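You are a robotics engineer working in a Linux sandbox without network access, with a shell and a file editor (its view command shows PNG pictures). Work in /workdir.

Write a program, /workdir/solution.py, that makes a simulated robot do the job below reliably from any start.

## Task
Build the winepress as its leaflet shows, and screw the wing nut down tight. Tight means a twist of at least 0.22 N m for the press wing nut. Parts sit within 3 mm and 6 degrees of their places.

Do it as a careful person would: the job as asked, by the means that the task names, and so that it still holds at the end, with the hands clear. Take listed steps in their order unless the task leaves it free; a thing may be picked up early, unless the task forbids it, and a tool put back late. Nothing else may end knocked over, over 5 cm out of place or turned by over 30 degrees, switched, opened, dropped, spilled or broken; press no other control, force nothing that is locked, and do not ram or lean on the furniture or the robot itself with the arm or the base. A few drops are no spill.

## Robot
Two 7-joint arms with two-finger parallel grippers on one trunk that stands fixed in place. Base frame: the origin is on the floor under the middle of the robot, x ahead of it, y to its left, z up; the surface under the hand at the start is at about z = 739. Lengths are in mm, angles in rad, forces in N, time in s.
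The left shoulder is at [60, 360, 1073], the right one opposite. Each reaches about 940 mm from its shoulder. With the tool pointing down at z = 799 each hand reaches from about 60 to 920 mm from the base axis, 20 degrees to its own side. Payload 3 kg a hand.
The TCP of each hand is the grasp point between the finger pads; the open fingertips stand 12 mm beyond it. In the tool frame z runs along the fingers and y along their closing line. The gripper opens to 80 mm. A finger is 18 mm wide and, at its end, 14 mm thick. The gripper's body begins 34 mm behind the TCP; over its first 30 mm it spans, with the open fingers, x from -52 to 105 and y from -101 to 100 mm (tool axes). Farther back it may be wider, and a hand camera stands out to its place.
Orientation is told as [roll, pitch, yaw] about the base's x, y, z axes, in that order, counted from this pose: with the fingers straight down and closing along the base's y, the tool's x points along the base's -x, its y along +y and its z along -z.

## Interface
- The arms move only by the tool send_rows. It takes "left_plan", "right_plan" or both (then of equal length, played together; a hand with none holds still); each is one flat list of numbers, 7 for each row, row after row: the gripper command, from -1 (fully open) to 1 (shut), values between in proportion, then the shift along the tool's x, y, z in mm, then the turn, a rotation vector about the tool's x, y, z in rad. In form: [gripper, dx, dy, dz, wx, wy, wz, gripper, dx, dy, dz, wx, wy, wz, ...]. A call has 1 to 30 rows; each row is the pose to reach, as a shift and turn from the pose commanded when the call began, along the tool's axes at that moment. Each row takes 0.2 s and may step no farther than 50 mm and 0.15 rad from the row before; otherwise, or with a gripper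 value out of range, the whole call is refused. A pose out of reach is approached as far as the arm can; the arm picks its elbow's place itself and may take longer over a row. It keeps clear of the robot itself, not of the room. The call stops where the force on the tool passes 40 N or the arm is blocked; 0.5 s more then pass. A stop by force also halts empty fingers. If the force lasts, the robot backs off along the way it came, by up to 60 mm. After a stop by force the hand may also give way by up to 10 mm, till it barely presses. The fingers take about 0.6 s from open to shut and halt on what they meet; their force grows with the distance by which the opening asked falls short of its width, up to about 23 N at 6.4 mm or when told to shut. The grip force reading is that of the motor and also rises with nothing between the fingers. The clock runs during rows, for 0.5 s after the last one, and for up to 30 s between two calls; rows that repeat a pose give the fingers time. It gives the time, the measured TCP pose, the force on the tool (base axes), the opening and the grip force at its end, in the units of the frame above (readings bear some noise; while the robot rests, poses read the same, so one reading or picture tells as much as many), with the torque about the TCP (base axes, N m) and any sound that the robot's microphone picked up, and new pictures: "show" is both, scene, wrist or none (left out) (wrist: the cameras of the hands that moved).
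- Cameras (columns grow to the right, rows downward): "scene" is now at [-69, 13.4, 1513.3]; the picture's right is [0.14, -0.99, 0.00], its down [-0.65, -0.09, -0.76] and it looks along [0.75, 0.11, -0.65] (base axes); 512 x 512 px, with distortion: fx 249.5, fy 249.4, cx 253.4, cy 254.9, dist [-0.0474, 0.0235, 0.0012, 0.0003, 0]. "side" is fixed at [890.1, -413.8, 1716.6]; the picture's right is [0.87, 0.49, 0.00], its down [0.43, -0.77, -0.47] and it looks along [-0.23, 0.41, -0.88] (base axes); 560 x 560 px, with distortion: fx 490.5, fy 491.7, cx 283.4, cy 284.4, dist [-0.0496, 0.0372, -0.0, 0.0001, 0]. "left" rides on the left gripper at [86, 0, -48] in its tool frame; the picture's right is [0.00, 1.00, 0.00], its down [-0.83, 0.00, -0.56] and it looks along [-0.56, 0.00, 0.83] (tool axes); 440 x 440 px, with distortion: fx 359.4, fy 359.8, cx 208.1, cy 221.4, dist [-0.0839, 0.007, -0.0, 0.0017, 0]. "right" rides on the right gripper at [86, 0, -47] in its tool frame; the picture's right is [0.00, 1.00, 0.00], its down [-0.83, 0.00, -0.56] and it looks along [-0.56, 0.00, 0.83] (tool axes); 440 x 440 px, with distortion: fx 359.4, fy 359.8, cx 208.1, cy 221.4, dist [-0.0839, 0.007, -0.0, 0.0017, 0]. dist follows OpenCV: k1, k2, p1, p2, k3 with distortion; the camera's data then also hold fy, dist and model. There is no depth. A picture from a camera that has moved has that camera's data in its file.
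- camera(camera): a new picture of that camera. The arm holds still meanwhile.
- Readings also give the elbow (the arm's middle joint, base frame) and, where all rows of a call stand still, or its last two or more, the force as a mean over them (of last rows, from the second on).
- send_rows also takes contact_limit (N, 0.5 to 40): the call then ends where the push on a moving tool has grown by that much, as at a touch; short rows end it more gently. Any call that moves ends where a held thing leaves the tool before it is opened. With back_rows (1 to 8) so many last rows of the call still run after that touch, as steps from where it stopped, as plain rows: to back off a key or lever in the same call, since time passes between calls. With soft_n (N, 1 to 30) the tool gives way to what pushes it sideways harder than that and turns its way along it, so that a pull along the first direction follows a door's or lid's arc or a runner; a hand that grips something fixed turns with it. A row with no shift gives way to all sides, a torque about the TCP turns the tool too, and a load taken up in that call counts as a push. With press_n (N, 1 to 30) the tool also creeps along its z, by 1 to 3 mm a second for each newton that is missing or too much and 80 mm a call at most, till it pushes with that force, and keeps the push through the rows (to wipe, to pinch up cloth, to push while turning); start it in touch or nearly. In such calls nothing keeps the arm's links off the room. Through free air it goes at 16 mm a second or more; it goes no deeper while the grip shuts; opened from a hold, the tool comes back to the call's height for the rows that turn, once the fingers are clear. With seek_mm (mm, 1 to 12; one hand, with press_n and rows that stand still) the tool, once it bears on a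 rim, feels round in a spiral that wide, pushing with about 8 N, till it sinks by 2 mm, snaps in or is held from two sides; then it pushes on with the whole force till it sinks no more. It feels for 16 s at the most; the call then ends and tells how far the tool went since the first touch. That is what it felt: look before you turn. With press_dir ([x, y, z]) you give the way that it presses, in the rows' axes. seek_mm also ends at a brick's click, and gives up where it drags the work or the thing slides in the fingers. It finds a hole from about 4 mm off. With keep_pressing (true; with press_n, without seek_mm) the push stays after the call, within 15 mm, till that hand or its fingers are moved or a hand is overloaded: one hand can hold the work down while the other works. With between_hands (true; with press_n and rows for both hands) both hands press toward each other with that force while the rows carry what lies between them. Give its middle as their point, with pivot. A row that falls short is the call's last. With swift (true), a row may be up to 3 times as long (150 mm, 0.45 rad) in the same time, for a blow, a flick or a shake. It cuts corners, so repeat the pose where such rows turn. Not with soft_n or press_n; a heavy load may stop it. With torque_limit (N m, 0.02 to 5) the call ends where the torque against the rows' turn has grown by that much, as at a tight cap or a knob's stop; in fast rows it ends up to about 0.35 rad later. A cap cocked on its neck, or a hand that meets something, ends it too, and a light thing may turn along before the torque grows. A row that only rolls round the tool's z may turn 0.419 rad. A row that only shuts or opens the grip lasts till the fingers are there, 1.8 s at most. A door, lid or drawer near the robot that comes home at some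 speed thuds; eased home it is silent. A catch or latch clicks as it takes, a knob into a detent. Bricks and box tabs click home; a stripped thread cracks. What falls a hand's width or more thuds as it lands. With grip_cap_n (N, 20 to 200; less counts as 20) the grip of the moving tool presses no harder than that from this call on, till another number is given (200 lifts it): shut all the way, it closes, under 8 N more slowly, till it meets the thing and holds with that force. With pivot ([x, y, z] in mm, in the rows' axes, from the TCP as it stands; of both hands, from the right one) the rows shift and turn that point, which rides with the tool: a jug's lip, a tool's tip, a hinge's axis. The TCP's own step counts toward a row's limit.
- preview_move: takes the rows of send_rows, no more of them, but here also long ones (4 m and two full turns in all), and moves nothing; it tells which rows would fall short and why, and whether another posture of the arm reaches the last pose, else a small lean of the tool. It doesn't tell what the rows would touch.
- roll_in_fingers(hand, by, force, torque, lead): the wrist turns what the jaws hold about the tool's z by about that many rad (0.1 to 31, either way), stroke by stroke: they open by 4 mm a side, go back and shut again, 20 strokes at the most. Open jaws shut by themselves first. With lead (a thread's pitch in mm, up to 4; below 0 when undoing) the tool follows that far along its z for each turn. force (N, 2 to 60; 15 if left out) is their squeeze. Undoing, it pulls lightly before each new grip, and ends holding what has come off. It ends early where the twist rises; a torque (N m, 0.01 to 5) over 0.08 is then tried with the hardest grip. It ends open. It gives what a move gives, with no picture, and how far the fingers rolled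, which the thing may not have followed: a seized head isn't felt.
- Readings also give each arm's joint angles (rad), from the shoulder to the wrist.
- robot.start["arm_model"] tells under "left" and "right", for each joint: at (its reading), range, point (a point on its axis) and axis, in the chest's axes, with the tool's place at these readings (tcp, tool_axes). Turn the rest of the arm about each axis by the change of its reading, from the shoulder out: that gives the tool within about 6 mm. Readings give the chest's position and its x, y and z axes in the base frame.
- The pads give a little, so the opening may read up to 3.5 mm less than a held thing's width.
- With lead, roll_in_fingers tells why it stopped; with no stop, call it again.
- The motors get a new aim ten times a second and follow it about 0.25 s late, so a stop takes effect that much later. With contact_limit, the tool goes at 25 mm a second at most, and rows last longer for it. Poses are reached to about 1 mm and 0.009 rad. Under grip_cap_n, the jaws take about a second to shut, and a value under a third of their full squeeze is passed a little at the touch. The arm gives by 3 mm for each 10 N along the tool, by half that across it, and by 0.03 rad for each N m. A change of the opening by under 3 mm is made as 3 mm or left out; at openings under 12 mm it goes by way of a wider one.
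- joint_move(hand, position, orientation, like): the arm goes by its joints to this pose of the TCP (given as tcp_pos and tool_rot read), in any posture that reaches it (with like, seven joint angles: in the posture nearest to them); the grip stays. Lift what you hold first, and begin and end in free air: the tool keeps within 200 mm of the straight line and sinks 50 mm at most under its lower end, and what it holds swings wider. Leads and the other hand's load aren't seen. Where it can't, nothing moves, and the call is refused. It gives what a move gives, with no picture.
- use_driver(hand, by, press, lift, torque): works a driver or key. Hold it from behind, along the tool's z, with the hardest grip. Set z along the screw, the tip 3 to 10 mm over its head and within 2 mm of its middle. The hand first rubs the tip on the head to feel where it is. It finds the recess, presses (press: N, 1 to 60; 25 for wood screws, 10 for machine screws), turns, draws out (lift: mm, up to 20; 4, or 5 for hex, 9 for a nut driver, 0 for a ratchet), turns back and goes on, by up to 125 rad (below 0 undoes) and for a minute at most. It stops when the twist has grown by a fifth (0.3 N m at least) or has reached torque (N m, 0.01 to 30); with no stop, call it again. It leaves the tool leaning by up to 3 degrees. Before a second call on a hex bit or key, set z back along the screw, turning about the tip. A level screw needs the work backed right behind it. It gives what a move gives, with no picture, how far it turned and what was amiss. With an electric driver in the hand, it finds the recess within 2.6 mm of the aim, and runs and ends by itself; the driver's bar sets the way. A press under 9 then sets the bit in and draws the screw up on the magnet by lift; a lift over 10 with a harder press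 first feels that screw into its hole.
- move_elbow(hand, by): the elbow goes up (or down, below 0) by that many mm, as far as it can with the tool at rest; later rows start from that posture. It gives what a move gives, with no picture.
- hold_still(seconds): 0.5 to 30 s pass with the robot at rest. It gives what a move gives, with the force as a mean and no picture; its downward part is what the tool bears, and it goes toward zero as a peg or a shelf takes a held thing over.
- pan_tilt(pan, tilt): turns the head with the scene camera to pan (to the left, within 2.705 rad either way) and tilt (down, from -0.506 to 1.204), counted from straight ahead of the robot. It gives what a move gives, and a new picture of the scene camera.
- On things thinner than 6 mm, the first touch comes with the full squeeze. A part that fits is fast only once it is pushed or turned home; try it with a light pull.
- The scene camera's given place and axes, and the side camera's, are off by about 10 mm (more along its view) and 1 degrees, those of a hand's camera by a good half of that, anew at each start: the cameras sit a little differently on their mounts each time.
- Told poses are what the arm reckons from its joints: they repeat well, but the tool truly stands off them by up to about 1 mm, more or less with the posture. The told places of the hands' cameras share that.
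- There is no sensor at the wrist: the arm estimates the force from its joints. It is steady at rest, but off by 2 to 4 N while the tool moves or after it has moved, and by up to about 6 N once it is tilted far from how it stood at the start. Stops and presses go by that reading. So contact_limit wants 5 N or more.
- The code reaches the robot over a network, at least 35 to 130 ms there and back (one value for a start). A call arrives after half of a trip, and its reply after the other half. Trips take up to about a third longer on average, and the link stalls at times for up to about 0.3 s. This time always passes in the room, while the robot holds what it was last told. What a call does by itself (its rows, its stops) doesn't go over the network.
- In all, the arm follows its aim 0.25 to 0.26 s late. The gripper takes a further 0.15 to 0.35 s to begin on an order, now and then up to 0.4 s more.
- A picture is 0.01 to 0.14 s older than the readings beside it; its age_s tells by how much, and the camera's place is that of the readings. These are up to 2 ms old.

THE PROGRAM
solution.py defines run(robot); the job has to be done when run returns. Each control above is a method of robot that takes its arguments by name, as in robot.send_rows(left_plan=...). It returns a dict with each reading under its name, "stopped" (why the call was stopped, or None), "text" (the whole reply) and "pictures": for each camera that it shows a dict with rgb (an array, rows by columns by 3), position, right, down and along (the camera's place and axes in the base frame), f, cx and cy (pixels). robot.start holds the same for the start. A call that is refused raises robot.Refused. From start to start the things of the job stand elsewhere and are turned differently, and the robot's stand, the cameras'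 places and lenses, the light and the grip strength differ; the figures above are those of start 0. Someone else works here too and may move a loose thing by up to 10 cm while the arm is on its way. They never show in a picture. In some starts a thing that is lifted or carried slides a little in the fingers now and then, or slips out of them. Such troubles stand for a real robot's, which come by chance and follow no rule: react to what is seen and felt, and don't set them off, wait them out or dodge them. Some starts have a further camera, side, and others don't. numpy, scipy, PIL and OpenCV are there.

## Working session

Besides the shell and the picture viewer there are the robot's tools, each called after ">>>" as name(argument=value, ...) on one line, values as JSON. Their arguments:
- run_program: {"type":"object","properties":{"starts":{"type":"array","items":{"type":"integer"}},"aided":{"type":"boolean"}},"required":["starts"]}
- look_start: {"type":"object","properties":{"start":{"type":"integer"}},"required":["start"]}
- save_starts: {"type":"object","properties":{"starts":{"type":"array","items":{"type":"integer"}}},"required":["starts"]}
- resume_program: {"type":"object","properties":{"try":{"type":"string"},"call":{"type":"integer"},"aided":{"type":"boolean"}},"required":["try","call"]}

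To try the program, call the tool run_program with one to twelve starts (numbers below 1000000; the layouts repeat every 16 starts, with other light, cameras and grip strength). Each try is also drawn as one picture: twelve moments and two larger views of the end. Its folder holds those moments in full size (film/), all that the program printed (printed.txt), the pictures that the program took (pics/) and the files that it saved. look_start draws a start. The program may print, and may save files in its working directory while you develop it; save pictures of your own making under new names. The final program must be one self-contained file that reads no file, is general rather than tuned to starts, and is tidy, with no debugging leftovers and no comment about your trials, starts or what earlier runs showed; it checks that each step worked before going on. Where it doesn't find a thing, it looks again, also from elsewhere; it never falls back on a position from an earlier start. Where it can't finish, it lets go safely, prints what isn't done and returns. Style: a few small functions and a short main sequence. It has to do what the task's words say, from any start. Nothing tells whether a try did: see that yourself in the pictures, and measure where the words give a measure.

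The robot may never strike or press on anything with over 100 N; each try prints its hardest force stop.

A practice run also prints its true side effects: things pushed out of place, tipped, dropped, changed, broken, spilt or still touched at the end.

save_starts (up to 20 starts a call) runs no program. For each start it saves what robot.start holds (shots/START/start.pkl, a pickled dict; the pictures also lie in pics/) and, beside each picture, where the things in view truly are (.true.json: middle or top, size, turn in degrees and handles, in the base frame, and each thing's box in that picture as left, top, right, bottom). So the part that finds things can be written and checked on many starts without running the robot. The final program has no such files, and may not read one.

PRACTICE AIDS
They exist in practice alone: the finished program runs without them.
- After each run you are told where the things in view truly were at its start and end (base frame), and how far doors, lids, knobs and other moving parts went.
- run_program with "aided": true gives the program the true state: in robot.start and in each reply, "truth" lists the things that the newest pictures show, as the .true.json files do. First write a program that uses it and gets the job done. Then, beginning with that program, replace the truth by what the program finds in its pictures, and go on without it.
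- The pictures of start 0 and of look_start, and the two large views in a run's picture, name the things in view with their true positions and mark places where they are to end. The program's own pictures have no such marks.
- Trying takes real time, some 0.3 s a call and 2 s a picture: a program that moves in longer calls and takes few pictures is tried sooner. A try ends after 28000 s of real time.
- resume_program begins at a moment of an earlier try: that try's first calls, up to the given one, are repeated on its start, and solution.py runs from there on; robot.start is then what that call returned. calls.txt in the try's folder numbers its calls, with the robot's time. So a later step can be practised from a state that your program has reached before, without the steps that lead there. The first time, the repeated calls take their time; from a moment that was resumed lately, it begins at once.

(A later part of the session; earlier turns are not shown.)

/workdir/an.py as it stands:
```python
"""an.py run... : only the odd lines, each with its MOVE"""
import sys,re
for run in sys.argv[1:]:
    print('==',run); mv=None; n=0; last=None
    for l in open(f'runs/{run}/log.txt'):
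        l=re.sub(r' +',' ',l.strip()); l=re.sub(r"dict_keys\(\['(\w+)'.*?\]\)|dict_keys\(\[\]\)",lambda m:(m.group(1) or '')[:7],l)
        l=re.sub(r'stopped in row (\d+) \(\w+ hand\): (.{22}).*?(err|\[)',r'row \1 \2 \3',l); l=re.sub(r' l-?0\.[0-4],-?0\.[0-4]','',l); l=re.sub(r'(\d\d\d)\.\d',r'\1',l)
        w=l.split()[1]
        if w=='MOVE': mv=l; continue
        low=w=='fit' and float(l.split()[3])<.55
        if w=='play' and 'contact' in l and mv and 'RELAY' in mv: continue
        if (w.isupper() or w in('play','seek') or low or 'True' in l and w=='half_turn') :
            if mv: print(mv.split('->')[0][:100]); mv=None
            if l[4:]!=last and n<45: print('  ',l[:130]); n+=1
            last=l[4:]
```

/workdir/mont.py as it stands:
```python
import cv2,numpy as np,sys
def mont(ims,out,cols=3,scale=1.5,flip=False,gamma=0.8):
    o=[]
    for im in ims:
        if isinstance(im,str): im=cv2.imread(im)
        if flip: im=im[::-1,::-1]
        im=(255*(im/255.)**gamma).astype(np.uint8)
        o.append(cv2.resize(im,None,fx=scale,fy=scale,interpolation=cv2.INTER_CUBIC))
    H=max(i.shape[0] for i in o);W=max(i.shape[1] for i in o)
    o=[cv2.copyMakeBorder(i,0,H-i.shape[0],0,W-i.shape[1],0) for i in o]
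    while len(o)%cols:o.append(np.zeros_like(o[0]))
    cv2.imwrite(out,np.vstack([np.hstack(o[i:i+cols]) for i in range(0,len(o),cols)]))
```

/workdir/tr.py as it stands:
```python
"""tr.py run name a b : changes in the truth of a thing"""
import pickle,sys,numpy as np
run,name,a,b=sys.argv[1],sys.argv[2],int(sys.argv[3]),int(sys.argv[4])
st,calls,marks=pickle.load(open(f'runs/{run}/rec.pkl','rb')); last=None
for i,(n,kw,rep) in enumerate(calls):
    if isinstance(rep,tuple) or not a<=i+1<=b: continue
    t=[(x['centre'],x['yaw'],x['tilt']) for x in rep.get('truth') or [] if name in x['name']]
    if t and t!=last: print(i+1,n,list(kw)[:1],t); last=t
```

>>> run_program(starts=[34,42,44,49,35,36,39,43], aided=true)

```text
start 34: the program ran to its end; ended at 1337 s after 768 calls; force stops 0; side effects: none; picture: runs/028_start34/film.png
truly, at the start (base frame, mm): press stave middle [576.0, 301.0, 798.0], turned 3.0 degrees; press stave middle [626.0, 304.0, 798.0], turned 3.0 degrees; press stave middle [676.0, 306.0, 798.0], turned 3.0 degrees; press stave middle [726.0, 309.0, 798.0], turned 3.0 degrees; press stave middle [776.0, 311.0, 798.0], turned 3.0 degrees; press stave middle [665.0, -55.0, 798.0], turned -3.0 degrees; press stave middle [715.0, -58.0, 798.0], turned -3.0 degrees; press stave middle [765.0, -60.0, 798.0], turned -3.0 degrees; press stave middle [815.0, -63.0, 798.0], turned -3.0 degrees; press stave middle [864.0, -65.0, 798.0], turned -3.0 degrees; press hoop middle [641.0, 454.0, 747.0], turned -5.0 degrees; half moon board middle [573.0, -188.0, 756.0], turned -108.0 degrees; half moon board middle [701.0, -248.0, 756.0], turned -87.0 degrees; notched press block middle [830.0, -167.0, 754.0], turned -22.0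 degrees; notched press block middle [791.0, -231.0, 754.0], turned -5.0 degrees; notched press block middle [799.0, -286.0, 754.0], turned -4.0 degrees
truly, at the end (base frame, mm): press stave middle [776.0, 60.0, 844.0], turned -36.0 degrees; press stave middle [664.0, 59.0, 844.0], turned 36.0 degrees; press stave middle [789.0, 100.0, 844.0], turned 0.0 degrees; press stave middle [651.0, 99.0, 844.0], turned 0.0 degrees; press stave middle [664.0, 140.0, 844.0], turned -36.0 degrees; press stave middle [776.0, 141.0, 844.0], turned 36.0 degrees; press stave middle [741.0, 166.0, 844.0], turned 72.0 degrees; press stave middle [699.0, 166.0, 844.0], turned -72.0 degrees; press stave middle [741.0, 35.0, 844.0], turned -72.0 degrees; press stave middle [865.0, -65.0, 798.0], turned -2.0 degrees; press hoop middle [641.0, 454.0, 747.0], turned -5.0 degrees; half moon board middle [690.0, 100.0, 812.0], turned 89.0 degrees; half moon board middle [750.0, 100.0, 812.0], turned -90.0 degrees; notched press block middle [746.0, 100.0, 864.0], turned -91.0 degrees; notched press block middle [694.0, 100.0, 864.0], turned 90.0 degrees; notched press block middle [721.0, 126.0, 839.0], turned 0.0 degrees
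The winepress is not finished: no way was found to take the stave to its place.

start 42: the program ran to its end; ended at 1771 s after 1199 calls; force stops 0; side effects: none; picture: runs/028_start42/film.png
truly, at the start (base frame, mm): press stave middle [665.0, 296.0, 798.0], turned -10.0 degrees; press stave middle [715.0, 287.0, 798.0], turned -10.0 degrees; press stave middle [764.0, 278.0, 798.0], turned -10.0 degrees; press stave middle [813.0, 270.0, 798.0], turned -10.0 degrees; press stave middle [862.0, 261.0, 798.0], turned -10.0 degrees; press stave middle [623.0, -103.0, 798.0], turned 1.0 degrees; press stave middle [673.0, -102.0, 798.0], turned 1.0 degrees; press stave middle [723.0, -101.0, 798.0], turned 1.0 degrees; press stave middle [773.0, -100.0, 798.0], turned 1.0 degrees; press stave middle [823.0, -99.0, 798.0], turned 1.0 degrees; press hoop middle [687.0, 455.0, 747.0], turned 1.0 degrees; half moon board middle [598.0, -233.0, 756.0], turned -84.0 degrees; half moon board middle [691.0, -216.0, 756.0], turned -84.0 degrees; notched press block middle [816.0, -178.0, 754.0], turned -5.0 degrees; notched press block middle [790.0, -222.0, 754.0], turned 0.0 degrees; notched press block middle [830.0, -288.0, 754.0], turned 0.0 degrees
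truly, at the end (base frame, mm): press stave middle [776.0, 59.0, 844.0], turned -36.0 degrees; press stave middle [789.0, 100.0, 844.0], turned -1.0 degrees; press stave middle [776.0, 140.0, 844.0], turned 36.0 degrees; press stave middle [699.0, 165.0, 844.0], turned -72.0 degrees; press stave middle [665.0, 141.0, 844.0], turned -36.0 degrees; press stave middle [664.0, 60.0, 844.0], turned 36.0 degrees; press stave middle [651.0, 100.0, 844.0], turned 0.0 degrees; press stave middle [741.0, 166.0, 844.0], turned 72.0 degrees; press stave middle [699.0, 34.0, 844.0], turned 72.0 degrees; press stave middle [741.0, 35.0, 844.0], turned -72.0 degrees; press hoop middle [719.0, 101.0, 869.0], turned 90.0 degrees; half moon board middle [691.0, 100.0, 812.0], turned 90.0 degrees; half moon board middle [750.0, 100.0, 812.0], turned -90.0 degrees; notched press block middle [747.0, 100.0, 864.0], turned 90.0 degrees; notched press block middle [695.0, 101.0, 864.0], turned 89.0 degrees; notched press block middle [721.0, 126.0, 839.0], turned -1.0 degrees
The winepress is built and its wing nut is tight.

start 44: the program ran to its end; ended at 1268 s after 923 calls; force stops 0; side effects: none; picture: runs/028_start44/film.png
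truly, at the start (base frame, mm): press stave middle [655.0, 278.0, 798.0], turned 5.0 degrees; press stave middle [705.0, 282.0, 798.0], turned 5.0 degrees; press stave middle [755.0, 287.0, 798.0], turned 5.0 degrees; press stave middle [805.0, 292.0, 798.0], turned 5.0 degrees; press stave middle [855.0, 297.0, 798.0], turned 5.0 degrees; press stave middle [590.0, -106.0, 798.0], turned 0.0 degrees; press stave middle [640.0, -106.0, 798.0], turned 0.0 degrees; press stave middle [690.0, -107.0, 798.0], turned 0.0 degrees; press stave middle [740.0, -107.0, 798.0], turned 0.0 degrees; press stave middle [790.0, -107.0, 798.0], turned 0.0 degrees; press hoop middle [649.0, 484.0, 747.0], turned 8.0 degrees; half moon board middle [594.0, -257.0, 756.0], turned -76.0 degrees; half moon board middle [690.0, -227.0, 756.0], turned -79.0 degrees; notched press block middle [793.0, -167.0, 754.0], turned -1.0 degrees; notched press block middle [784.0, -233.0, 754.0], turned 3.0 degrees; notched press block middle [811.0, -289.0, 754.0], turned -2.0 degrees
truly, at the end (base frame, mm): press stave middle [776.0, 59.0, 844.0], turned -36.0 degrees; press stave middle [789.0, 100.0, 844.0], turned 0.0 degrees; press stave middle [776.0, 140.0, 844.0], turned 36.0 degrees; press stave middle [664.0, 141.0, 844.0], turned -36.0 degrees; press stave middle [741.0, 166.0, 844.0], turned 72.0 degrees; press stave middle [741.0, 34.0, 844.0], turned -72.0 degrees; press stave middle [664.0, 59.0, 844.0], turned 36.0 degrees; press stave middle [651.0, 100.0, 844.0], turned 0.0 degrees; press stave middle [698.0, 166.0, 844.0], turned -71.0 degrees; press stave middle [699.0, 35.0, 844.0], turned 72.0 degrees; press hoop middle [721.0, 101.0, 869.0], turned 91.0 degrees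; half moon board middle [691.0, 100.0, 812.0], turned 90.0 degrees; half moon board middle [750.0, 100.0, 812.0], turned -90.0 degrees; notched press block middle [746.0, 100.0, 864.0], turned -90.0 degrees; notched press block middle [720.0, 74.0, 839.0], turned 0.0 degrees; notched press block middle [694.0, 99.0, 864.0], turned -91.0 degrees
The winepress is not finished: there is no place to set the plate down.

start 49: the program ran to its end; ended at 2095 s after 1413 calls; force stops 0; side effects: none; picture: runs/028_start49/film.png
truly, at the start (base frame, mm): press stave middle [611.0, 275.0, 798.0], turned -7.0 degrees; press stave middle [661.0, 269.0, 798.0], turned -7.0 degrees; press stave middle [710.0, 263.0, 798.0], turned -7.0 degrees; press stave middle [760.0, 257.0, 798.0], turned -7.0 degrees; press stave middle [810.0, 251.0, 798.0], turned -7.0 degrees; press stave middle [678.0, -82.0, 798.0], turned 7.0 degrees; press stave middle [728.0, -76.0, 798.0], turned 7.0 degrees; press stave middle [778.0, -70.0, 798.0], turned 7.0 degrees; press stave middle [827.0, -63.0, 798.0], turned 7.0 degrees; press stave middle [877.0, -57.0, 798.0], turned 7.0 degrees; press hoop middle [694.0, 479.0, 747.0], turned 1.0 degrees; half moon board middle [603.0, -160.0, 756.0], turned -86.0 degrees; half moon board middle [689.0, -208.0, 756.0], turned -104.0 degrees; notched press block middle [806.0, -159.0, 754.0], turned 9.0 degrees; notched press block middle [799.0, -220.0, 754.0], turned -7.0 degrees; notched press block middle [793.0, -271.0, 754.0], turned 8.0 degrees
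truly, at the end (base frame, mm): press stave middle [776.0, 59.0, 844.0], turned -36.0 degrees; press stave middle [789.0, 100.0, 844.0], turned 0.0 degrees; press stave middle [651.0, 100.0, 844.0], turned 0.0 degrees; press stave middle [664.0, 141.0, 844.0], turned -36.0 degrees; press stave middle [699.0, 165.0, 844.0], turned -72.0 degrees; press stave middle [776.0, 140.0, 844.0], turned 36.0 degrees; press stave middle [741.0, 166.0, 844.0], turned 72.0 degrees; press stave middle [698.0, 35.0, 844.0], turned 72.0 degrees; press stave middle [741.0, 34.0, 844.0], turned 108.0 degrees; press stave middle [665.0, 60.0, 844.0], turned 36.0 degrees; press hoop middle [721.0, 100.0, 869.0], turned 90.0 degrees; half moon board middle [690.0, 100.0, 812.0], turned 90.0 degrees; half moon board middle [750.0, 100.0, 812.0], turned -90.0 degrees; notched press block middle [747.0, 100.0, 864.0], turned 89.0 degrees; notched press block middle [720.0, 74.0, 839.0], turned -1.0 degrees; notched press block middle [720.0, 126.0, 839.0], turned 0.0 degrees
The winepress is built and its wing nut is tight.

start 35: the program ran to its end; ended at 1742 s after 1137 calls; force stops 0; side effects: none; picture: runs/028_start35/film.png
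truly, at the start (base frame, mm): press stave middle [655.0, 284.0, 798.0], turned 1.0 degrees; press stave middle [705.0, 285.0, 798.0], turned 1.0 degrees; press stave middle [755.0, 286.0, 798.0], turned 1.0 degrees; press stave middle [805.0, 287.0, 798.0], turned 1.0 degrees; press stave middle [855.0, 288.0, 798.0], turned 1.0 degrees; press stave middle [608.0, -103.0, 798.0], turned 1.0 degrees; press stave middle [658.0, -102.0, 798.0], turned 1.0 degrees; press stave middle [708.0, -101.0, 798.0], turned 1.0 degrees; press stave middle [758.0, -101.0, 798.0], turned 1.0 degrees; press stave middle [808.0, -100.0, 798.0], turned 1.0 degrees; press hoop middle [660.0, 479.0, 747.0], turned -6.0 degrees; half moon board middle [571.0, -254.0, 756.0], turned -77.0 degrees; half moon board middle [674.0, -238.0, 756.0], turned -92.0 degrees; notched press block middle [825.0, -166.0, 754.0], turned 7.0 degrees; notched press block middle [804.0, -225.0, 754.0], turned -7.0 degrees; notched press block middle [783.0, -274.0, 754.0], turned -12.0 degrees
truly, at the end (base frame, mm): press stave middle [775.0, 60.0, 844.0], turned -37.0 degrees; press stave middle [789.0, 100.0, 844.0], turned -1.0 degrees; press stave middle [741.0, 165.0, 844.0], turned 72.0 degrees; press stave middle [664.0, 140.0, 844.0], turned -36.0 degrees; press stave middle [699.0, 165.0, 844.0], turned -72.0 degrees; press stave middle [665.0, 59.0, 844.0], turned 36.0 degrees; press stave middle [651.0, 100.0, 844.0], turned 0.0 degrees; press stave middle [776.0, 141.0, 844.0], turned 36.0 degrees; press stave middle [699.0, 35.0, 844.0], turned 72.0 degrees; press stave middle [741.0, 35.0, 844.0], turned -72.0 degrees; press hoop middle [719.0, 102.0, 869.0], turned -90.0 degrees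; half moon board middle [690.0, 101.0, 812.0], turned 90.0 degrees; half moon board middle [749.0, 100.0, 812.0], turned -90.0 degrees; notched press block middle [746.0, 101.0, 864.0], turned 89.0 degrees; notched press block middle [694.0, 101.0, 864.0], turned 90.0 degrees; notched press block middle [720.0, 127.0, 839.0], turned 0.0 degrees
The winepress is built and its wing nut is tight.

start 36: the program ran to its end; ended at 1660 s after 1102 calls; force stops 0; side effects: none; picture: runs/028_start36/film.png
truly, at the start (base frame, mm): press stave middle [563.0, 287.0, 798.0], turned 1.0 degrees; press stave middle [613.0, 288.0, 798.0], turned 1.0 degrees; press stave middle [663.0, 289.0, 798.0], turned 1.0 degrees; press stave middle [713.0, 290.0, 798.0], turned 1.0 degrees; press stave middle [762.0, 291.0, 798.0], turned 1.0 degrees; press stave middle [580.0, -77.0, 798.0], turned -6.0 degrees; press stave middle [630.0, -81.0, 798.0], turned -6.0 degrees; press stave middle [680.0, -86.0, 798.0], turned -6.0 degrees; press stave middle [729.0, -91.0, 798.0], turned -6.0 degrees; press stave middle [779.0, -96.0, 798.0], turned -6.0 degrees; press hoop middle [699.0, 491.0, 747.0], turned -10.0 degrees; half moon board middle [602.0, -229.0, 756.0], turned -77.0 degrees; half moon board middle [691.0, -243.0, 756.0], turned -85.0 degrees; notched press block middle [821.0, -165.0, 754.0], turned -10.0 degrees; notched press block middle [828.0, -220.0, 754.0], turned 1.0 degrees; notched press block middle [827.0, -282.0, 754.0], turned 5.0 degrees
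truly, at the end (base frame, mm): press stave middle [742.0, 34.0, 844.0], turned -72.0 degrees; press stave middle [776.0, 60.0, 844.0], turned -36.0 degrees; press stave middle [789.0, 101.0, 844.0], turned 0.0 degrees; press stave middle [776.0, 140.0, 844.0], turned 36.0 degrees; press stave middle [741.0, 166.0, 844.0], turned 72.0 degrees; press stave middle [664.0, 59.0, 844.0], turned 36.0 degrees; press stave middle [651.0, 100.0, 844.0], turned 0.0 degrees; press stave middle [664.0, 141.0, 844.0], turned -36.0 degrees; press stave middle [699.0, 166.0, 844.0], turned -72.0 degrees; press stave middle [699.0, 34.0, 844.0], turned 72.0 degrees; press hoop middle [719.0, 100.0, 869.0], turned -90.0 degrees; half moon board middle [690.0, 101.0, 812.0], turned 90.0 degrees; half moon board middle [750.0, 100.0, 812.0], turned -90.0 degrees; notched press block middle [746.0, 100.0, 864.0], turned 90.0 degrees; notched press block middle [720.0, 74.0, 839.0], turned -1.0 degrees; notched press block middle [721.0, 126.0, 839.0], turned 0.0 degrees
The winepress is built and its wing nut is tight.

start 39: the program ran to its end; ended at 1650 s after 1123 calls; force stops 0; side effects: none; picture: runs/028_start39/film.png
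truly, at the start (base frame, mm): press stave middle [669.0, 298.0, 798.0], turned 3.0 degrees; press stave middle [718.0, 301.0, 798.0], turned 3.0 degrees; press stave middle [768.0, 304.0, 798.0], turned 3.0 degrees; press stave middle [818.0, 307.0, 798.0], turned 3.0 degrees; press stave middle [868.0, 310.0, 798.0], turned 3.0 degrees; press stave middle [658.0, -77.0, 798.0], turned 8.0 degrees; press stave middle [707.0, -70.0, 798.0], turned 8.0 degrees; press stave middle [757.0, -63.0, 798.0], turned 8.0 degrees; press stave middle [806.0, -56.0, 798.0], turned 8.0 degrees; press stave middle [856.0, -49.0, 798.0], turned 8.0 degrees; press hoop middle [662.0, 488.0, 747.0], turned -11.0 degrees; half moon board middle [571.0, -177.0, 756.0], turned -99.0 degrees; half moon board middle [680.0, -214.0, 756.0], turned -94.0 degrees; notched press block middle [821.0, -156.0, 754.0], turned -12.0 degrees; notched press block middle [833.0, -220.0, 754.0], turned 21.0 degrees; notched press block middle [781.0, -274.0, 754.0], turned 1.0 degrees
truly, at the end (base frame, mm): press stave middle [776.0, 60.0, 844.0], turned -36.0 degrees; press stave middle [665.0, 59.0, 844.0], turned 36.0 degrees; press stave middle [776.0, 140.0, 844.0], turned 36.0 degrees; press stave middle [699.0, 165.0, 844.0], turned -72.0 degrees; press stave middle [664.0, 140.0, 844.0], turned -36.0 degrees; press stave middle [789.0, 100.0, 844.0], turned 0.0 degrees; press stave middle [651.0, 100.0, 844.0], turned 0.0 degrees; press stave middle [741.0, 165.0, 844.0], turned 72.0 degrees; press stave middle [699.0, 34.0, 844.0], turned 72.0 degrees; press stave middle [742.0, 34.0, 844.0], turned 109.0 degrees; press hoop middle [718.0, 100.0, 869.0], turned -91.0 degrees;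 half moon board middle [691.0, 100.0, 812.0], turned 90.0 degrees; half moon board middle [750.0, 99.0, 812.0], turned -90.0 degrees; notched press block middle [746.0, 99.0, 864.0], turned -91.0 degrees; notched press block middle [721.0, 126.0, 839.0], turned -1.0 degrees; notched press block middle [720.0, 74.0, 839.0], turned 0.0 degrees
The winepress is built and its wing nut is tight.

start 43: the program ran to its end; ended at 1714 s after 1120 calls; force stops 0; side effects: none; picture: runs/028_start43/film.png
truly, at the start (base frame, mm): press stave middle [610.0, 266.0, 798.0], turned -1.0 degrees; press stave middle [660.0, 265.0, 798.0], turned -1.0 degrees; press stave middle [710.0, 264.0, 798.0], turned -1.0 degrees; press stave middle [759.0, 263.0, 798.0], turned -1.0 degrees; press stave middle [809.0, 262.0, 798.0], turned -1.0 degrees; press stave middle [662.0, -59.0, 798.0], turned -9.0 degrees; press stave middle [711.0, -66.0, 798.0], turned -9.0 degrees; press stave middle [761.0, -74.0, 798.0], turned -9.0 degrees; press stave middle [810.0, -82.0, 798.0], turned -9.0 degrees; press stave middle [860.0, -89.0, 798.0], turned -9.0 degrees; press hoop middle [669.0, 474.0, 747.0], turned 9.0 degrees; half moon board middle [587.0, -242.0, 756.0], turned -82.0 degrees; half moon board middle [702.0, -227.0, 756.0], turned -86.0 degrees; notched press block middle [857.0, -177.0, 754.0], turned -7.0 degrees; notched press block middle [842.0, -236.0, 754.0], turned 4.0 degrees; notched press block middle [793.0, -285.0, 754.0], turned 0.0 degrees
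truly, at the end (base frame, mm): press stave middle [776.0, 59.0, 844.0], turned -37.0 degrees; press stave middle [789.0, 100.0, 844.0], turned 0.0 degrees; press stave middle [651.0, 100.0, 844.0], turned 0.0 degrees; press stave middle [741.0, 166.0, 844.0], turned 72.0 degrees; press stave middle [699.0, 165.0, 844.0], turned -72.0 degrees; press stave middle [776.0, 140.0, 844.0], turned 36.0 degrees; press stave middle [665.0, 141.0, 844.0], turned -36.0 degrees; press stave middle [664.0, 59.0, 844.0], turned 36.0 degrees; press stave middle [699.0, 35.0, 844.0], turned -108.0 degrees; press stave middle [742.0, 34.0, 844.0], turned 108.0 degrees; press hoop middle [719.0, 101.0, 869.0], turned 89.0 degrees; half moon board middle [689.0, 100.0, 812.0], turned 90.0 degrees; half moon board middle [750.0, 100.0, 812.0], turned -90.0 degrees; notched press block middle [746.0, 100.0, 864.0], turned 90.0 degrees; notched press block middle [721.0, 126.0, 839.0], turned 0.0 degrees; notched press block middle [720.0, 74.0, 839.0], turned 0.0 degrees
The winepress is built and its wing nut is tight.
```

```bash
cd /workdir && python an.py 028_start34 028_start44 028_start42 028_start49 028_start35 028_start36 028_start39 028_start43
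```

```text
== 028_start34
246 MOVE block right w30 tilt 0.50 RELAY [831 -167 739 y-21] 
   270 fit BLOCK 0.43 (-2.4 -0.1 0.1) (-0.4 -0.4 -0.3)
   294 HUNT block 4 0.92 [698 -233 738 y158] 24
   294 RELOCATED (698 -233 753) [] [([697, -233, 754], -22.0, 0)]
397 MOVE stave right w34 tilt 0.50 [864 -65.2 749 y177] 
   415 SLIPPED row 4 the held thing left th [865 -65.8 948 y178 l6.6,151] 0.0
   429 HUNT stave 2 0.62 [1066 -75.4 822 y105 l14.7,-66.0] 5
   429 RELOCATED (1022 -85.3 840) [] []
580 MOVE stave left w10 tilt 0.00 [725 309 749 y-177] 
   598 SLIPPED row 4 the held thing left th [725 309 860 y-87 l179,9.7] 0.0
   622 HUNT stave 4 0.87 [726 309 749 y-177] 12
   622 RELOCATED (726 309 798) [([726, 309, 798], 3.0, 0)] [([726, 309, 798], 3.0, 0)]
726 MOVE stave left w10 tilt 0.00 [575 301 749 y-177] 
   762 EMPTY_HANDS None
== 028_start44
117 MOVE block right w20.2 tilt 0.30 [812 -291 739 y-2] 
   138 SLIPPED row 3 the held thing left th [784 -288 844 y179 l4.5,162] 0.0
   163 HUNT block 4 0.85 [813 -292 750 y-13 l88.1,-20.1] 12
   163 RELOCATED (809 -307 750) [] [([809, -305, 749], -13.0, 90)]
163 MOVE block right w30 tilt -0.00 RELAY [813 -292 750 y-13 l88.1,-20.1] 
   197 HANDED right -> left 20.0
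   197 ASIDE
   206 play left contact row 6 the force on the tool  err (0.1 -0.7 3.0) F (0.1 -1.6 2.8) z 759
293 MOVE block left w20.2 tilt 0.30 [590 -0.9 738 y-180 l0.2,-0.8] 
   297 UNWIND left (0.92 -1.01 -1.02 2.52 -0.82 1.40 0.40) (-0.35 -0.48 0.05 2.59 0.03 1.04 -0.32) None
335 MOVE block right w30 tilt 0.50 RELAY [794 -169 739 y-1] 
   362 fit BLOCK 0.44 (-3.3 0.0 -1.0) (-0.9 -0.3 0.6)
   386 HUNT block 4 0.80 [663 -238 739 y180] 12
   386 RELOCATED (663 -238 754) [] [([662, -237, 754], 0.0, 0)]
490 MOVE stave right w10 tilt 0.00 [791 -108 748 y180] 
   494 UNWIND right (-2.48 0.75 2.29 2.55 -0.58 1.20 0.19) (-0.35 -0.49 0.06 2.59 0.03 1.04 -0.31) None
859 MOVE hoop left w29 tilt 0.20 [651 484 739 y9] 
   888 HELD 0.61 (2.7 -0.9 5.0) (0.6 0.7 -1.1)
902 MOVE plate left w34 tilt 0.00 [823 405 739 y67] 
   922 SOUND heard: thud
   922 play left  row 4 the held thing left th err (0.5 0.1 0.5) F (-1.2 -2.4 -0.5) z 853
   922 EMPTY_HANDS Stuck('the left arm stopped on its way: stopped in row 4 (left hand): the held thing left the tool; the commanded 
   922 ASIDE
   922 EMPTY_HANDS None
   922 ASIDE
   923 SLIPPED row 23 the force on the tool  [824 404 772 y8 l-24.4,178] 0.0
== 028_start42
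243 MOVE block right w30 tilt 0.50 RELAY [816 -178 739 y175] 
   262 SLIPPED row 5 the held thing left th [815 -209 776 y-94 l-150,12.7] 0.0
   286 HUNT block 4 0.90 [815 -176 738 y175] 22
   286 RELOCATED (815 -176 753) [([816, -178, 754], -5.0, 0)] [([816, -175, 754], -5.0, 0)]
286 MOVE block right w30 tilt 0.50 RELAY [815 -176 738 y175] 
   307 fit BLOCK 0.40 (1.7 1.3 -1.1) (-0.8 0.4 0.2)
   331 HUNT block 4 0.86 [790 -243 738 y-4] 17
   331 RELOCATED (790 -243 753) [] [([791, -242, 754], -4.0, 0)]
331 MOVE block right w20.2 tilt 0.40 [790 -243 738 y-4] 
   337 fit BLOCK 0.00 (-0.2 -0.5 -0.0) (0.0 -0.0 1.0)
   362 HUNT block 4 0.88 [880 -281 739 y-5] 15
   362 RELOCATED (881 -281 754) [] [([881, -280, 754], -5.0, 0)]
580 MOVE stave left w10 tilt 0.30 [723 -101 749 y-179] 
   584 UNWIND left (-2.48 0.76 2.29 2.55 -0.58 1.21 0.20) (-0.34 -0.48 0.05 2.59 0.02 1.04 -0.31) None
835 MOVE hoop left w29 tilt 0.20 [686 455 739 y1] 
   871 fit HOOP 0.45 (-0.3 0.6 -0.6) (-0.3 0.2 -0.6)
930 MOVE wing nut right w30 tilt 0.20 [651 -373 739 y175] 
   972 play right contact row 5 the force on the tool  err (-0.3 0.1 1.1) F (0.8 -1.6 0.5) z 927
   1169 play left torque_ row 19 the torque grew by the err (-0.2 -0.2 0.3) F (-0.9 -0.2 0.4) z 916
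   1172 half_turn True 1.11
   1196 EMPTY_HANDS None
== 028_start49
236 MOVE block right w20.2 tilt 0.30 [778 -376 739 y161] 
   256 SLIPPED row 6 the held thing left th [754 -366 896 y162 l52.5,153] 0.0
   280 HUNT block 4 0.92 [705 -347 749 y160 l-84.9,30.4] 22
   280 RELOCATED (710 -333 749) [] []
280 MOVE block right w30 tilt 0.00 RELAY [705 -347 749 y160 l-84.9,30.4] 
   312 HANDED right -> left 19.9
   312 ASIDE
364 MOVE block right w30 tilt 0.50 RELAY [805 -160 739 y9] 
   368 UNWIND right (-2.49 0.75 2.30 2.56 -0.57 1.20 0.20) (-0.36 -0.49 0.07 2.59 0.04 1.04 -0.32) None
   387 SLIPPED row 19 the held thing left th [666 -161 784 y-80 l-148,-25.2] 0.0
   411 HUNT block 4 0.90 [668 -160 739 y-171] 14
   411 RELOCATED (668 -160 754) [] [([668, -159, 754], 9.0, 0)]
411 MOVE block left w20.2 tilt 0.30 [668 -160 739 y-171] 
   415 UNWIND left (0.73 -0.81 -0.91 2.54 -0.65 1.24 0.25) (-0.34 -0.49 0.05 2.59 0.02 1.03 -0.31) None
707 MOVE stave left w10 tilt 0.00 [678 -83.3 748 y-173] 
   726 SLIPPED row 4 the held thing left th [677 -82.5 860 y-173 l142,-109] 0.0
   753 HUNT stave 4 0.88 [679 -83.3 749 y7] 18
   753 RELOCATED (679 -83.3 798) [([680, -83.0, 798], 7.0, 0)] [([680, -83.0, 798], 7.0, 0)]
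924 MOVE hoop left w29 tilt 0.20 [692 477 739 y-179] 
   944 SLIPPED row 4 the held thing left th [786 480 780 y89 l168,1.0] 0.0
   968 HUNT hoop 4 0.78 [696 475 738 y2] 13
   968 RELOCATED (696 475 746) [([696, 476, 747], 2.0, 0)] [([694, 479, 747], 1.0, 0)]
1104 MOVE wing nut right w30 tilt -0.20 [622 -359 739 y-158] 
   1108 UNWIND right (-2.47 0.76 2.28 2.55 -0.59 1.21 0.20) (-0.35 -0.48 0.05 2.59 0.03 1.04 -0.31) None
   1340 play left torque_ row 6 the torque grew by the err (-0.1 -0.2 1.4) F (-0.7 2.6 1.2) z 916
   1373 fit NUT 0.48 (-1.1 1.7 -0.5) (-0.2 -0.1 0.1)
   1382 play left torque_ row 3 the torque grew by the err (0.4 0.4 1.2) F (3.0 2.3 -0.3) z 916
   1386 half_turn True 0.7
   1410 EMPTY_HANDS None
== 028_start35
396 MOVE stave right w10 tilt 0.30 [806 -99.7 748 y-180] 
   427 HELD 0.81 (2.9 -1.0 -3.0) (0.9 -0.9 0.3)
562 MOVE stave left w10 tilt -0.15 [706 -100 749 y-180] 
   566 UNWIND left (-2.50 0.75 2.30 2.56 -0.57 1.19 0.18) (-0.34 -0.48 0.05 2.59 0.03 1.04 -0.32) None
767 MOVE hoop left w29 tilt 0.20 [658 479 739 y175] 
   806 fit HOOP 0.52 (-1.7 -0.8 -1.6) (-0.3 -0.6 -1.7)
886 MOVE wing nut right w30 tilt -0.20 [681 -379 739 y-160] 
   916 fit PRESS 0.54 (1.1 2.4 -0.3) (-0.0 0.0 -0.0)
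   927 fit PRESS 0.49 (0.5 1.8 -0.2) (-0.0 -0.0 -0.0)
   1107 play left torque_ row 9 the torque grew by the err (0.5 0.2 0.8) F (1.5 -1.5 1.1) z 916
   1110 half_turn True 0.75
   1134 EMPTY_HANDS None
== 028_start36
454 MOVE stave left w10 tilt 0.00 [680 -86.5 749 y175] 
   458 UNWIND left (-1.13 -0.68 0.77 2.56 0.50 1.15 -0.70) (-0.34 -0.49 0.05 2.59 0.02 1.04 -0.31) None
733 MOVE hoop left w29 tilt 0.20 [699 491 739 y-10] 
   772 fit HOOP 0.54 (-0.9 0.1 -0.2) (0.1 -0.2 -0.5)
828 MOVE wing nut right w30 tilt -0.20 [647 -376 739 y32] 
   859 play right contact row 5 the force on the tool  err (-0.3 -0.1 0.7) F (-0.1 -1.2 -0.2) z 927
   1059 play left torque_ row 30 the torque grew by the err (-0.2 -0.5 0.7) F (-1.0 0.3 1.7) z 916
   1071 half_turn True 0.75
   1078 UNWIND left (-1.07 -0.65 0.72 2.57 0.46 1.13 -0.67) (-0.35 -0.49 0.05 2.59 0.03 1.03 -0.32) None
   1099 EMPTY_HANDS None
== 028_start39
84 MOVE board left w20.1 tilt 0.30 [541 -170 739 y-98] 
   90 fit BOARD 0.00 (0.4 -0.6 -0.1) (-0.0 0.0 2.1)
   117 HUNT board 4 0.73 [569 -264 739 y-95 l0.5,0.6] 14
   117 RELOCATED (598 -267 755) [([599, -268, 756], -95.0, 0)] [([599, -268, 756], -95.0, 0)]
852 MOVE wing nut right w30 tilt -0.20 [599 -347 739 y-161] 
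   882 fit PRESS 0.46 (-0.5 1.3 0.1) (-0.0 -0.0 0.0)
   889 fit PRESS 0.41 (-0.5 1.0 -0.0) (-0.0 -0.0 0.1)
   1079 play left torque_ row 28 the torque grew by the err (-0.3 0.4 1.2) F (-0.5 -0.8 1.1) z 916
   1096 half_turn True 0.67
   1120 EMPTY_HANDS None
== 028_start43
230 MOVE block right w20.2 tilt 0.30 [686 -323 738 y-177] 
   257 play right contact row 4 the force on the tool  err (0.2 -0.1 0.7) F (-0.6 -0.3 2.0) z 870
518 MOVE stave left w10 tilt 0.15 [710 -66.0 749 y171] 
   522 UNWIND left (-2.36 0.86 2.20 2.54 -0.70 1.27 0.29) (-0.34 -0.49 0.06 2.59 0.03 1.04 -0.31) None
597 MOVE stave left w10 tilt 0.15 [661 -58.4 749 y171] 
   601 UNWIND left (-1.18 -0.71 0.81 2.56 0.54 1.17 -0.74) (-0.34 -0.49 0.05 2.59 0.02 1.04 -0.31) None
853 MOVE wing nut right w30 tilt -0.20 [730 -380 739 y-160] 
   883 fit PRESS 0.41 (0.9 1.1 0.1) (-0.0 0.0 -0.0)
   886 fit PRESS 0.39 (1.0 1.2 0.3) (-0.0 0.0 0.1)
   889 fit PRESS 0.42 (1.0 1.2 0.3) (-0.0 0.0 -0.0)
   900 fit PRESS 0.49 (0.7 1.1 0.3) (-0.0 0.0 0.0)
   1074 play left torque_ row 29 the torque grew by the err (0.5 0.0 1.1) F (1.8 0.1 0.3) z 916
   1089 half_turn True 0.81
   1096 UNWIND left (-2.43 0.79 2.25 2.55 -0.63 1.23 0.23) (-0.35 -0.48 0.05 2.59 0.03 1.04 -0.31) None
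   1117 EMPTY_HANDS None
```

```bash
cd /workdir && cat lg.py v1.py | head -40; python lg.py 028_start44 895 925; python lg.py 028_start34 395 432; sed -n '918,924p' runs/028_start44/calls.txt | cut -c1-400
```

```text
"""lg.py run from to : compact log"""
import sys,re
a,b=int(sys.argv[2]),int(sys.argv[3])
for l in open(f'runs/{sys.argv[1]}/log.txt'):
    if a<=int(l.split()[0])<=b and 'settle' not in l and 'fit PRESS' not in l:
        l=re.sub(r'stopped in row (\d+) \(\w+ hand\): (.{22}).*?(err|\[)',r'row \1 \2 \3',l); print(re.sub(r' +',' ',l.rstrip())[:170])
import sys
from devtools import *
run=sys.argv[1]; want=list(map(int,sys.argv[2:]))
st,calls,marks=pickle.load(open(f'runs/{run}/rec.pkl','rb'))
ims=[]
for c in want:
    n,kw,r=calls[c-1]; p=list(unpack(r)['pictures'].values())[0]
    im=(255*(p['rgb'][::-1,::-1,::-1]/255.)**.7).astype(np.uint8).copy(); cv2.putText(im,str(c),(5,20),0,.6,(255,255,255),2); ims.append(im)
while len(ims)%3 and len(ims)>3: ims.append(ims[0]*0)
cv2.imwrite('o.png',np.vstack([np.hstack(ims[i:i+3]) for i in range(0,len(ims),3)]))
 897 set_in -0.4
 902 fit HOOP 0.58 (1.4 0.4 0.2) (-0.3 0.2 1.3)
 902 stands [1.4 0.4 122.2 y91 l-0.3,0.2] ([721.0, 101.0, 869.0], 91.0, 0)
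 902 MOVE plate left w34 tilt 0.00 [823.2 405.0 739.0 y67 l-0.1,0.0] -> [720.1 100.4 878.7 y60 l-0.0,-0.1]
 908 fit PLATE 0.78 (0.1 -0.5 -0.5) (-0.0 -0.1 0.6)
 920 gap 33.3 force 33.6
 922 SOUND heard: thud
 922 play left dict_keys([]) row 4 the held thing left th err (0.5 0.1 0.5) F (-1.2 -2.4 -0.5) z 853.0
 922 EMPTY_HANDS Stuck('the left arm stopped on its way: stopped in row 4 (left hand): the held thing left the tool; the commanded pose is now the measured one')
 922 ASIDE
 922 EMPTY_HANDS None
 922 ASIDE
 923 SLIPPED row 23 the force on the tool [824.8 404.6 772.0 y8 l-24.4,178.3] 0.0
 397 fit STAVE 0.80 (0.7 0.3 2.2) (0.0 0.1 -0.0)
 397 stands [22.1 -65.3 58.2 y108 l0.0,0.1] ([741.0, 35.0, 844.0], -72.0, 0)
 397 MOVE stave right w34 tilt 0.50 [864.9 -65.2 749.0 y177 l0.2,-0.0] -> [663.7 59.2 795.3 y-144 l0.0,0.0]
 403 fit STAVE 0.92 (1.7 -0.7 0.9) (-0.0 -0.1 0.1)
 413 gap 34.0 force 30.7
 415 SLIPPED row 4 the held thing left th [865.5 -65.8 948.3 y178 l6.6,151.0] 0.0
 429 HUNT stave 2 0.62 [1066.5 -75.4 822.0 y105 l14.7,-66.0] 5
 429 RELOCATED (1022.2 -85.3 840.6) [] []
 429 MOVE stave left w10 tilt 0.30 [765.1 -60.3 749.0 y177 l0.2,-0.0] -> [698.1 165.4 795.4 y108 l0.0,0.0]
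918 1257.5 s send_rows
919 1258.5 s send_rows
920 1259.8 s send_rows
921 1261.1 s send_rows
922 1262.5 s send_rows
923 1267.9 s send_rows
```

```bash
cd /workdir && cat devlib.py devtools.py th.py
```

```text
import pickle, cv2, numpy as np, time
class Recorder:
    """Wraps the robot; keeps every call and reply."""
    def __init__(s,robot):
        s._r=robot; s.start=robot.start; s.Refused=robot.Refused; s.calls=[]; s.marks=[]
    def __getattr__(s,name):
        f=getattr(s._r,name)
        def g(**kw):
            try: rep=f(**kw)
            except s.Refused as e:
                s.calls.append((name,kw,('refused',str(e)))); raise
            s.calls.append((name,kw,pack(rep))); return rep
        return g
    def save(s,path='rec.pkl'): pickle.dump((pack(s.start),s.calls,s.marks),open(path,'wb'))
def pack(rep):
    rep=dict(rep)
    if rep.get('pictures'): rep['pictures']={c:{**p,'rgb':cv2.imencode('.png',np.ascontiguousarray(p['rgb']))[1]} for c,p in rep['pictures'].items()}
    return rep
def unpack(rep):
    rep=dict(rep)
    if rep.get('pictures'): rep['pictures']={c:{**p,'rgb':cv2.imdecode(p['rgb'],1)} for c,p in rep['pictures'].items()}
    return rep
class Diverged(BaseException): pass
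class Player:
    class Refused(Exception): pass
    def __init__(s,path,at=0):
        st,s.calls,s.marks=pickle.load(open(path,'rb')); s.start=unpack(st); s.i=at
    def __getattr__(s,name):
        def g(**kw):
            if s.i>=len(s.calls) or s.calls[s.i][0]!=name: raise Diverged(f'call {s.i+1}: {name}')
            rep=s.calls[s.i][2]; s.i+=1
            if isinstance(rep,tuple): raise s.Refused(rep[1])
            return unpack(rep)
        return g
import pickle,glob,time,json,sys,os
import numpy as np, cv2
exec(''.join(open(f).read() for f in sorted(glob.glob('/workdir/src/*.py'))))
from devlib import *
from mont import mont
np.set_printoptions(precision=3,suppress=True,linewidth=170)
def load_views(run):
    st,calls,marks=pickle.load(open(f'{run}/rec.pkl','rb'))
    class R: start=unpack(st)
    H={s:Hand(R,s) for s in SIDES}; out=[]
    for i,(name,kw,rep) in enumerate(calls):
        if isinstance(rep,tuple): continue
        rep=unpack(rep)
        for h in H.values(): h.reading.update(rep)
        if name=='camera':
            p=rep['pictures'][kw['camera']]; v=View(p,H[kw['camera']]); v.rgb=p['rgb']; v.call=i+1; out.append(v)
    return H,out
def draw(v,items,scale=2,crop=None,gamma=.7):
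    im=cv2.resize((255*(v.rgb[:,:,::-1]/255.)**gamma).astype(np.uint8),None,fx=scale,fy=scale,interpolation=cv2.INTER_CUBIC); pts=[np.zeros((0,2))]
    for s,T in items:
        k=v.visible(s,T,[o for o in items if o[1] is not T])
        uv=(v.pixels(apply(T,s.points[k]))+.5)*scale-.5; pts.append(uv)
        for p in uv: cv2.circle(im,tuple(np.round(p*8).astype(int)),5,(255,255,0),-1,cv2.LINE_AA,3)
    if crop:
        P=np.vstack(pts); c=P.mean(0).astype(int) if len(P) else np.array([0,0]); c=np.clip(c,crop//2,len(im)-crop//2); im=im[c[1]-crop//2:c[1]+crop//2,c[0]-crop//2:c[0]+crop//2]
    return im[::-1,::-1].copy()
def show(T):
    y,l=yaw_and_lean(T[:3,:3]); return f'[{T[0,3]:.1f} {T[1,3]:.1f} {T[2,3]:.1f} yaw {np.degrees(y):.1f} lean {np.degrees(l[0]):.1f},{np.degrees(l[1]):.1f}]'
def truth(s):
    th={}
    for f in glob.glob(f'/workdir/shots/{s%16}/pics/*.true.json'):
        for t in json.load(open(f))['things']: th[(t['name'],tuple(t['centre']))]=t
    return list(th.values())
def bench_at(run,call):
    st,calls,marks=pickle.load(open(f'/workdir/runs/{run}/rec.pkl','rb'))
    class R: start=unpack(st)
    b=Bench(R); s=[m for n,m in marks if n<=call][-1]; G=globals()
    for sh,k,d in s['things']:
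        t=Thing(G[sh],None,G.get(k)); t.__dict__.update(d); b.things.append(t)
    b.press=b.things[0]
    for h,d in zip(b.hands,s['hands']): h.__dict__.update(d)
    return b
def why(b,part,pose,hand,gap):
    """which thing and which box are nearest"""
    out=[]
    for t in b.things:
        if t is part: continue
        r=Room([t])
        for i,bx in enumerate(gripper_boxes(gap)):
            out.append((min(r.clearance(raised(pose,h),bx[None]) for h in (0,12,25,45,70,100)),[k for k,v in globals().items() if v is t.shape][0],i))
    c=min(out); return f'{c[0]:.1f} {c[1]} box{c[2]} reach {hand.spare_reach(pose):.0f}/{hand.spare_reach(raised(pose,LOOK_HEIGHT)):.0f} wrist {hand.wrist_turn(pose):.2f}'
def view_at(run,call):
    st,calls,marks=pickle.load(open(f'/workdir/runs/{run}/rec.pkl','rb'))
    import re
    base=int(re.findall(r'BASE=(\d+)',open(f'/workdir/runs/{run}/solution.py').read())[-1])
    b=bench_at(run,call); name,kw,rep=calls[call-base-1]; h=[h for h in b.hands if h.side==kw['camera']][0]
    h.reading.update(calls[call-base-2][2]); p=unpack(rep)['pictures'][h.side]; v=View(p,h); v.rgb=p['rgb']; return b,v
def load_fits(keep=lambda d:True,pattern='fits/*.pkl'):
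    out=[]; G=globals()
    for f in sorted(glob.glob('/workdir/'+pattern)):
        for d in pickle.load(open(f,'rb')):
            if not keep(d): continue
            class R: start={**d['reading']}
            h=Hand(R,d['side']); h.mount=d['mount']; h.table_tint=d['tint']
            p=unpack(d['png'])['pictures'][d['side']]; v=View(p,h); v.rgb=p['rgb']
            d.update(view=v,S=G[d['shape']],O=[(G[s],q) for s,q in d['others']]); out.append(d)
    return out
"""offline hunt test"""
import sys,re
from devtools import *
def cases(pats):
    for f in sorted(glob.glob('runs/02[1-9]*/rec.pkl')+glob.glob('runs/0[3-9]*/rec.pkl')):
        run=f.split('/')[1]
        if pats and not any(p in run for p in pats): continue
        base=int(re.findall(r'BASE=(\d+)',open(f'runs/{run}/solution.py').read())[-1])
        st,calls,marks=pickle.load(open(f,'rb'))
        hunts=[(int(l.split()[0]),int(l.split()[3 if 'wing' not in l else 4]),l) for l in open(f'runs/{run}/log.txt') if ' HUNT ' in l]
        for c,k,l in hunts:
            ms=[(n,m) for n,m in marks if n<c and m['arg']]
            if not ms: continue
            b=bench_at(run,ms[-1][0]); part=b.things[ms[-1][1]['arg'][0]]
            idx=[i for i in range(c-base) if calls[i][0]=='camera'][-k:]; views=[]
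            for i in idx:
                h=[h for h in b.hands if h.side==calls[i][1]['camera']][0]; h.reading.update(calls[i-1][2]); p=unpack(calls[i][2])['pictures'][h.side]
                v=View(p,h); v.rgb=p['rgb']; views.append(v)
            # the spot is where the views' axes meet
            A=sum(np.eye(3)-np.outer(v.told[:3,2],v.told[:3,2]) for v in views); B=sum((np.eye(3)-np.outer(v.told[:3,2],v.told[:3,2]))@v.told[:3,3] for v in views)
            spot=np.linalg.solve(A,B)
            yield run,c,b,part,views,spot,l
if __name__=='__main__':
    for run,c,b,part,views,spot,l in cases(sys.argv[1:]):
        part.pose=raised(part.pose,-500); t=time.time()
        pose,sc=hunt(b,part,views,np.repeat(spot[:2],2)+[-190,190,-190,190] if len(views)<5 else WORK_AREA)
        old=re.search(r'(\d\.\d\d) \[(\S+) (\S+) (\S+)',l).groups()
        print(run,c,part.kind.name,len(views),'old',old[0],*[round(float(x)) for x in old[1:]],'new %.2f'%sc,*pose[:3,3].round().astype(int),'up %.2f'%pose[2,2],'%.0fs'%(time.time()-t),flush=True)
```

```bash
cd /workdir && sed -n '414,430p' runs/028_start34/calls.txt | tr '\n' ';'; python v1.py 028_start34 423 429; python tr.py 028_start34 stave 395 440 | tail
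```

```text
414 605.5 s send_rows;415 606.7 s send_rows;416 608.1 s send_rows;417 609.4 s send_rows;418 610.6 s send_rows;419 612.4 s send_rows;420 613.4 s send_rows;421 618.1 s send_rows;422 619.1 s send_rows;423 620.2 s hold_still;424 620.2 s camera;425 621.2 s send_rows;426 626.6 s send_rows;427 627.6 s send_rows;428 628.6 s hold_still;429 628.7 s camera;430 659.6 s send_rows;395 send_rows ['right_plan'] [([576.0, 301.0, 798.0], 3.0, 0), ([626.0, 304.0, 798.0], 3.0, 0), ([676.0, 306.0, 798.0], 3.0, 0), ([726.0, 309.0, 798.0], 3.0, 0), ([776.0, 311.0, 798.0], 3.0, 0), ([665.0, -55.0, 798.0], -3.0, 0), ([715.0, -58.0, 798.0], -3.0, 0), ([765.0, -60.0, 798.0], -3.0, 0), ([741.0, 35.0, 844.0], -72.0, 0), ([864.0, -65.0, 798.0], -3.0, 0)]
413 send_rows ['right_plan'] [([576.0, 301.0, 798.0], 3.0, 0), ([626.0, 304.0, 798.0], 3.0, 0), ([676.0, 306.0, 798.0], 3.0, 0), ([726.0, 309.0, 798.0], 3.0, 0), ([776.0, 311.0, 798.0], 3.0, 0), ([665.0, -55.0, 798.0], -3.0, 0), ([715.0, -58.0, 798.0], -3.0, 0), ([765.0, -60.0, 798.0], -3.0, 0), ([741.0, 35.0, 844.0], -72.0, 0), ([864.0, -66.0, 798.0], -3.0, 0)]
414 send_rows ['right_plan'] [([576.0, 301.0, 798.0], 3.0, 0), ([626.0, 304.0, 798.0], 3.0, 0), ([676.0, 306.0, 798.0], 3.0, 0), ([726.0, 309.0, 798.0], 3.0, 0), ([776.0, 311.0, 798.0], 3.0, 0), ([665.0, -55.0, 798.0], -3.0, 0), ([715.0, -58.0, 798.0], -3.0, 0), ([765.0, -60.0, 798.0], -3.0, 0), ([741.0, 35.0, 844.0], -72.0, 0), ([865.0, -66.0, 801.0], -3.0, 0)]
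415 send_rows ['right_plan'] [([576.0, 301.0, 798.0], 3.0, 0), ([626.0, 304.0, 798.0], 3.0, 0), ([676.0, 306.0, 798.0], 3.0, 0), ([726.0, 309.0, 798.0], 3.0, 0), ([776.0, 311.0, 798.0], 3.0, 0), ([665.0, -55.0, 798.0], -3.0, 0), ([715.0, -58.0, 798.0], -3.0, 0), ([765.0, -60.0, 798.0], -3.0, 0), ([741.0, 35.0, 844.0], -72.0, 0), ([865.0, -65.0, 798.0], -2.0, 0)]Traceback (most recent call last):
  File "/workdir/v1.py", line 7, in <module>
    n,kw,r=calls[c-1]; p=list(unpack(r)['pictures'].values())[0]
                         ~~~~~~~~~~~~~~~~~~~~~~~~~~~~~~~~~~~~^^^
IndexError: list index out of range
```

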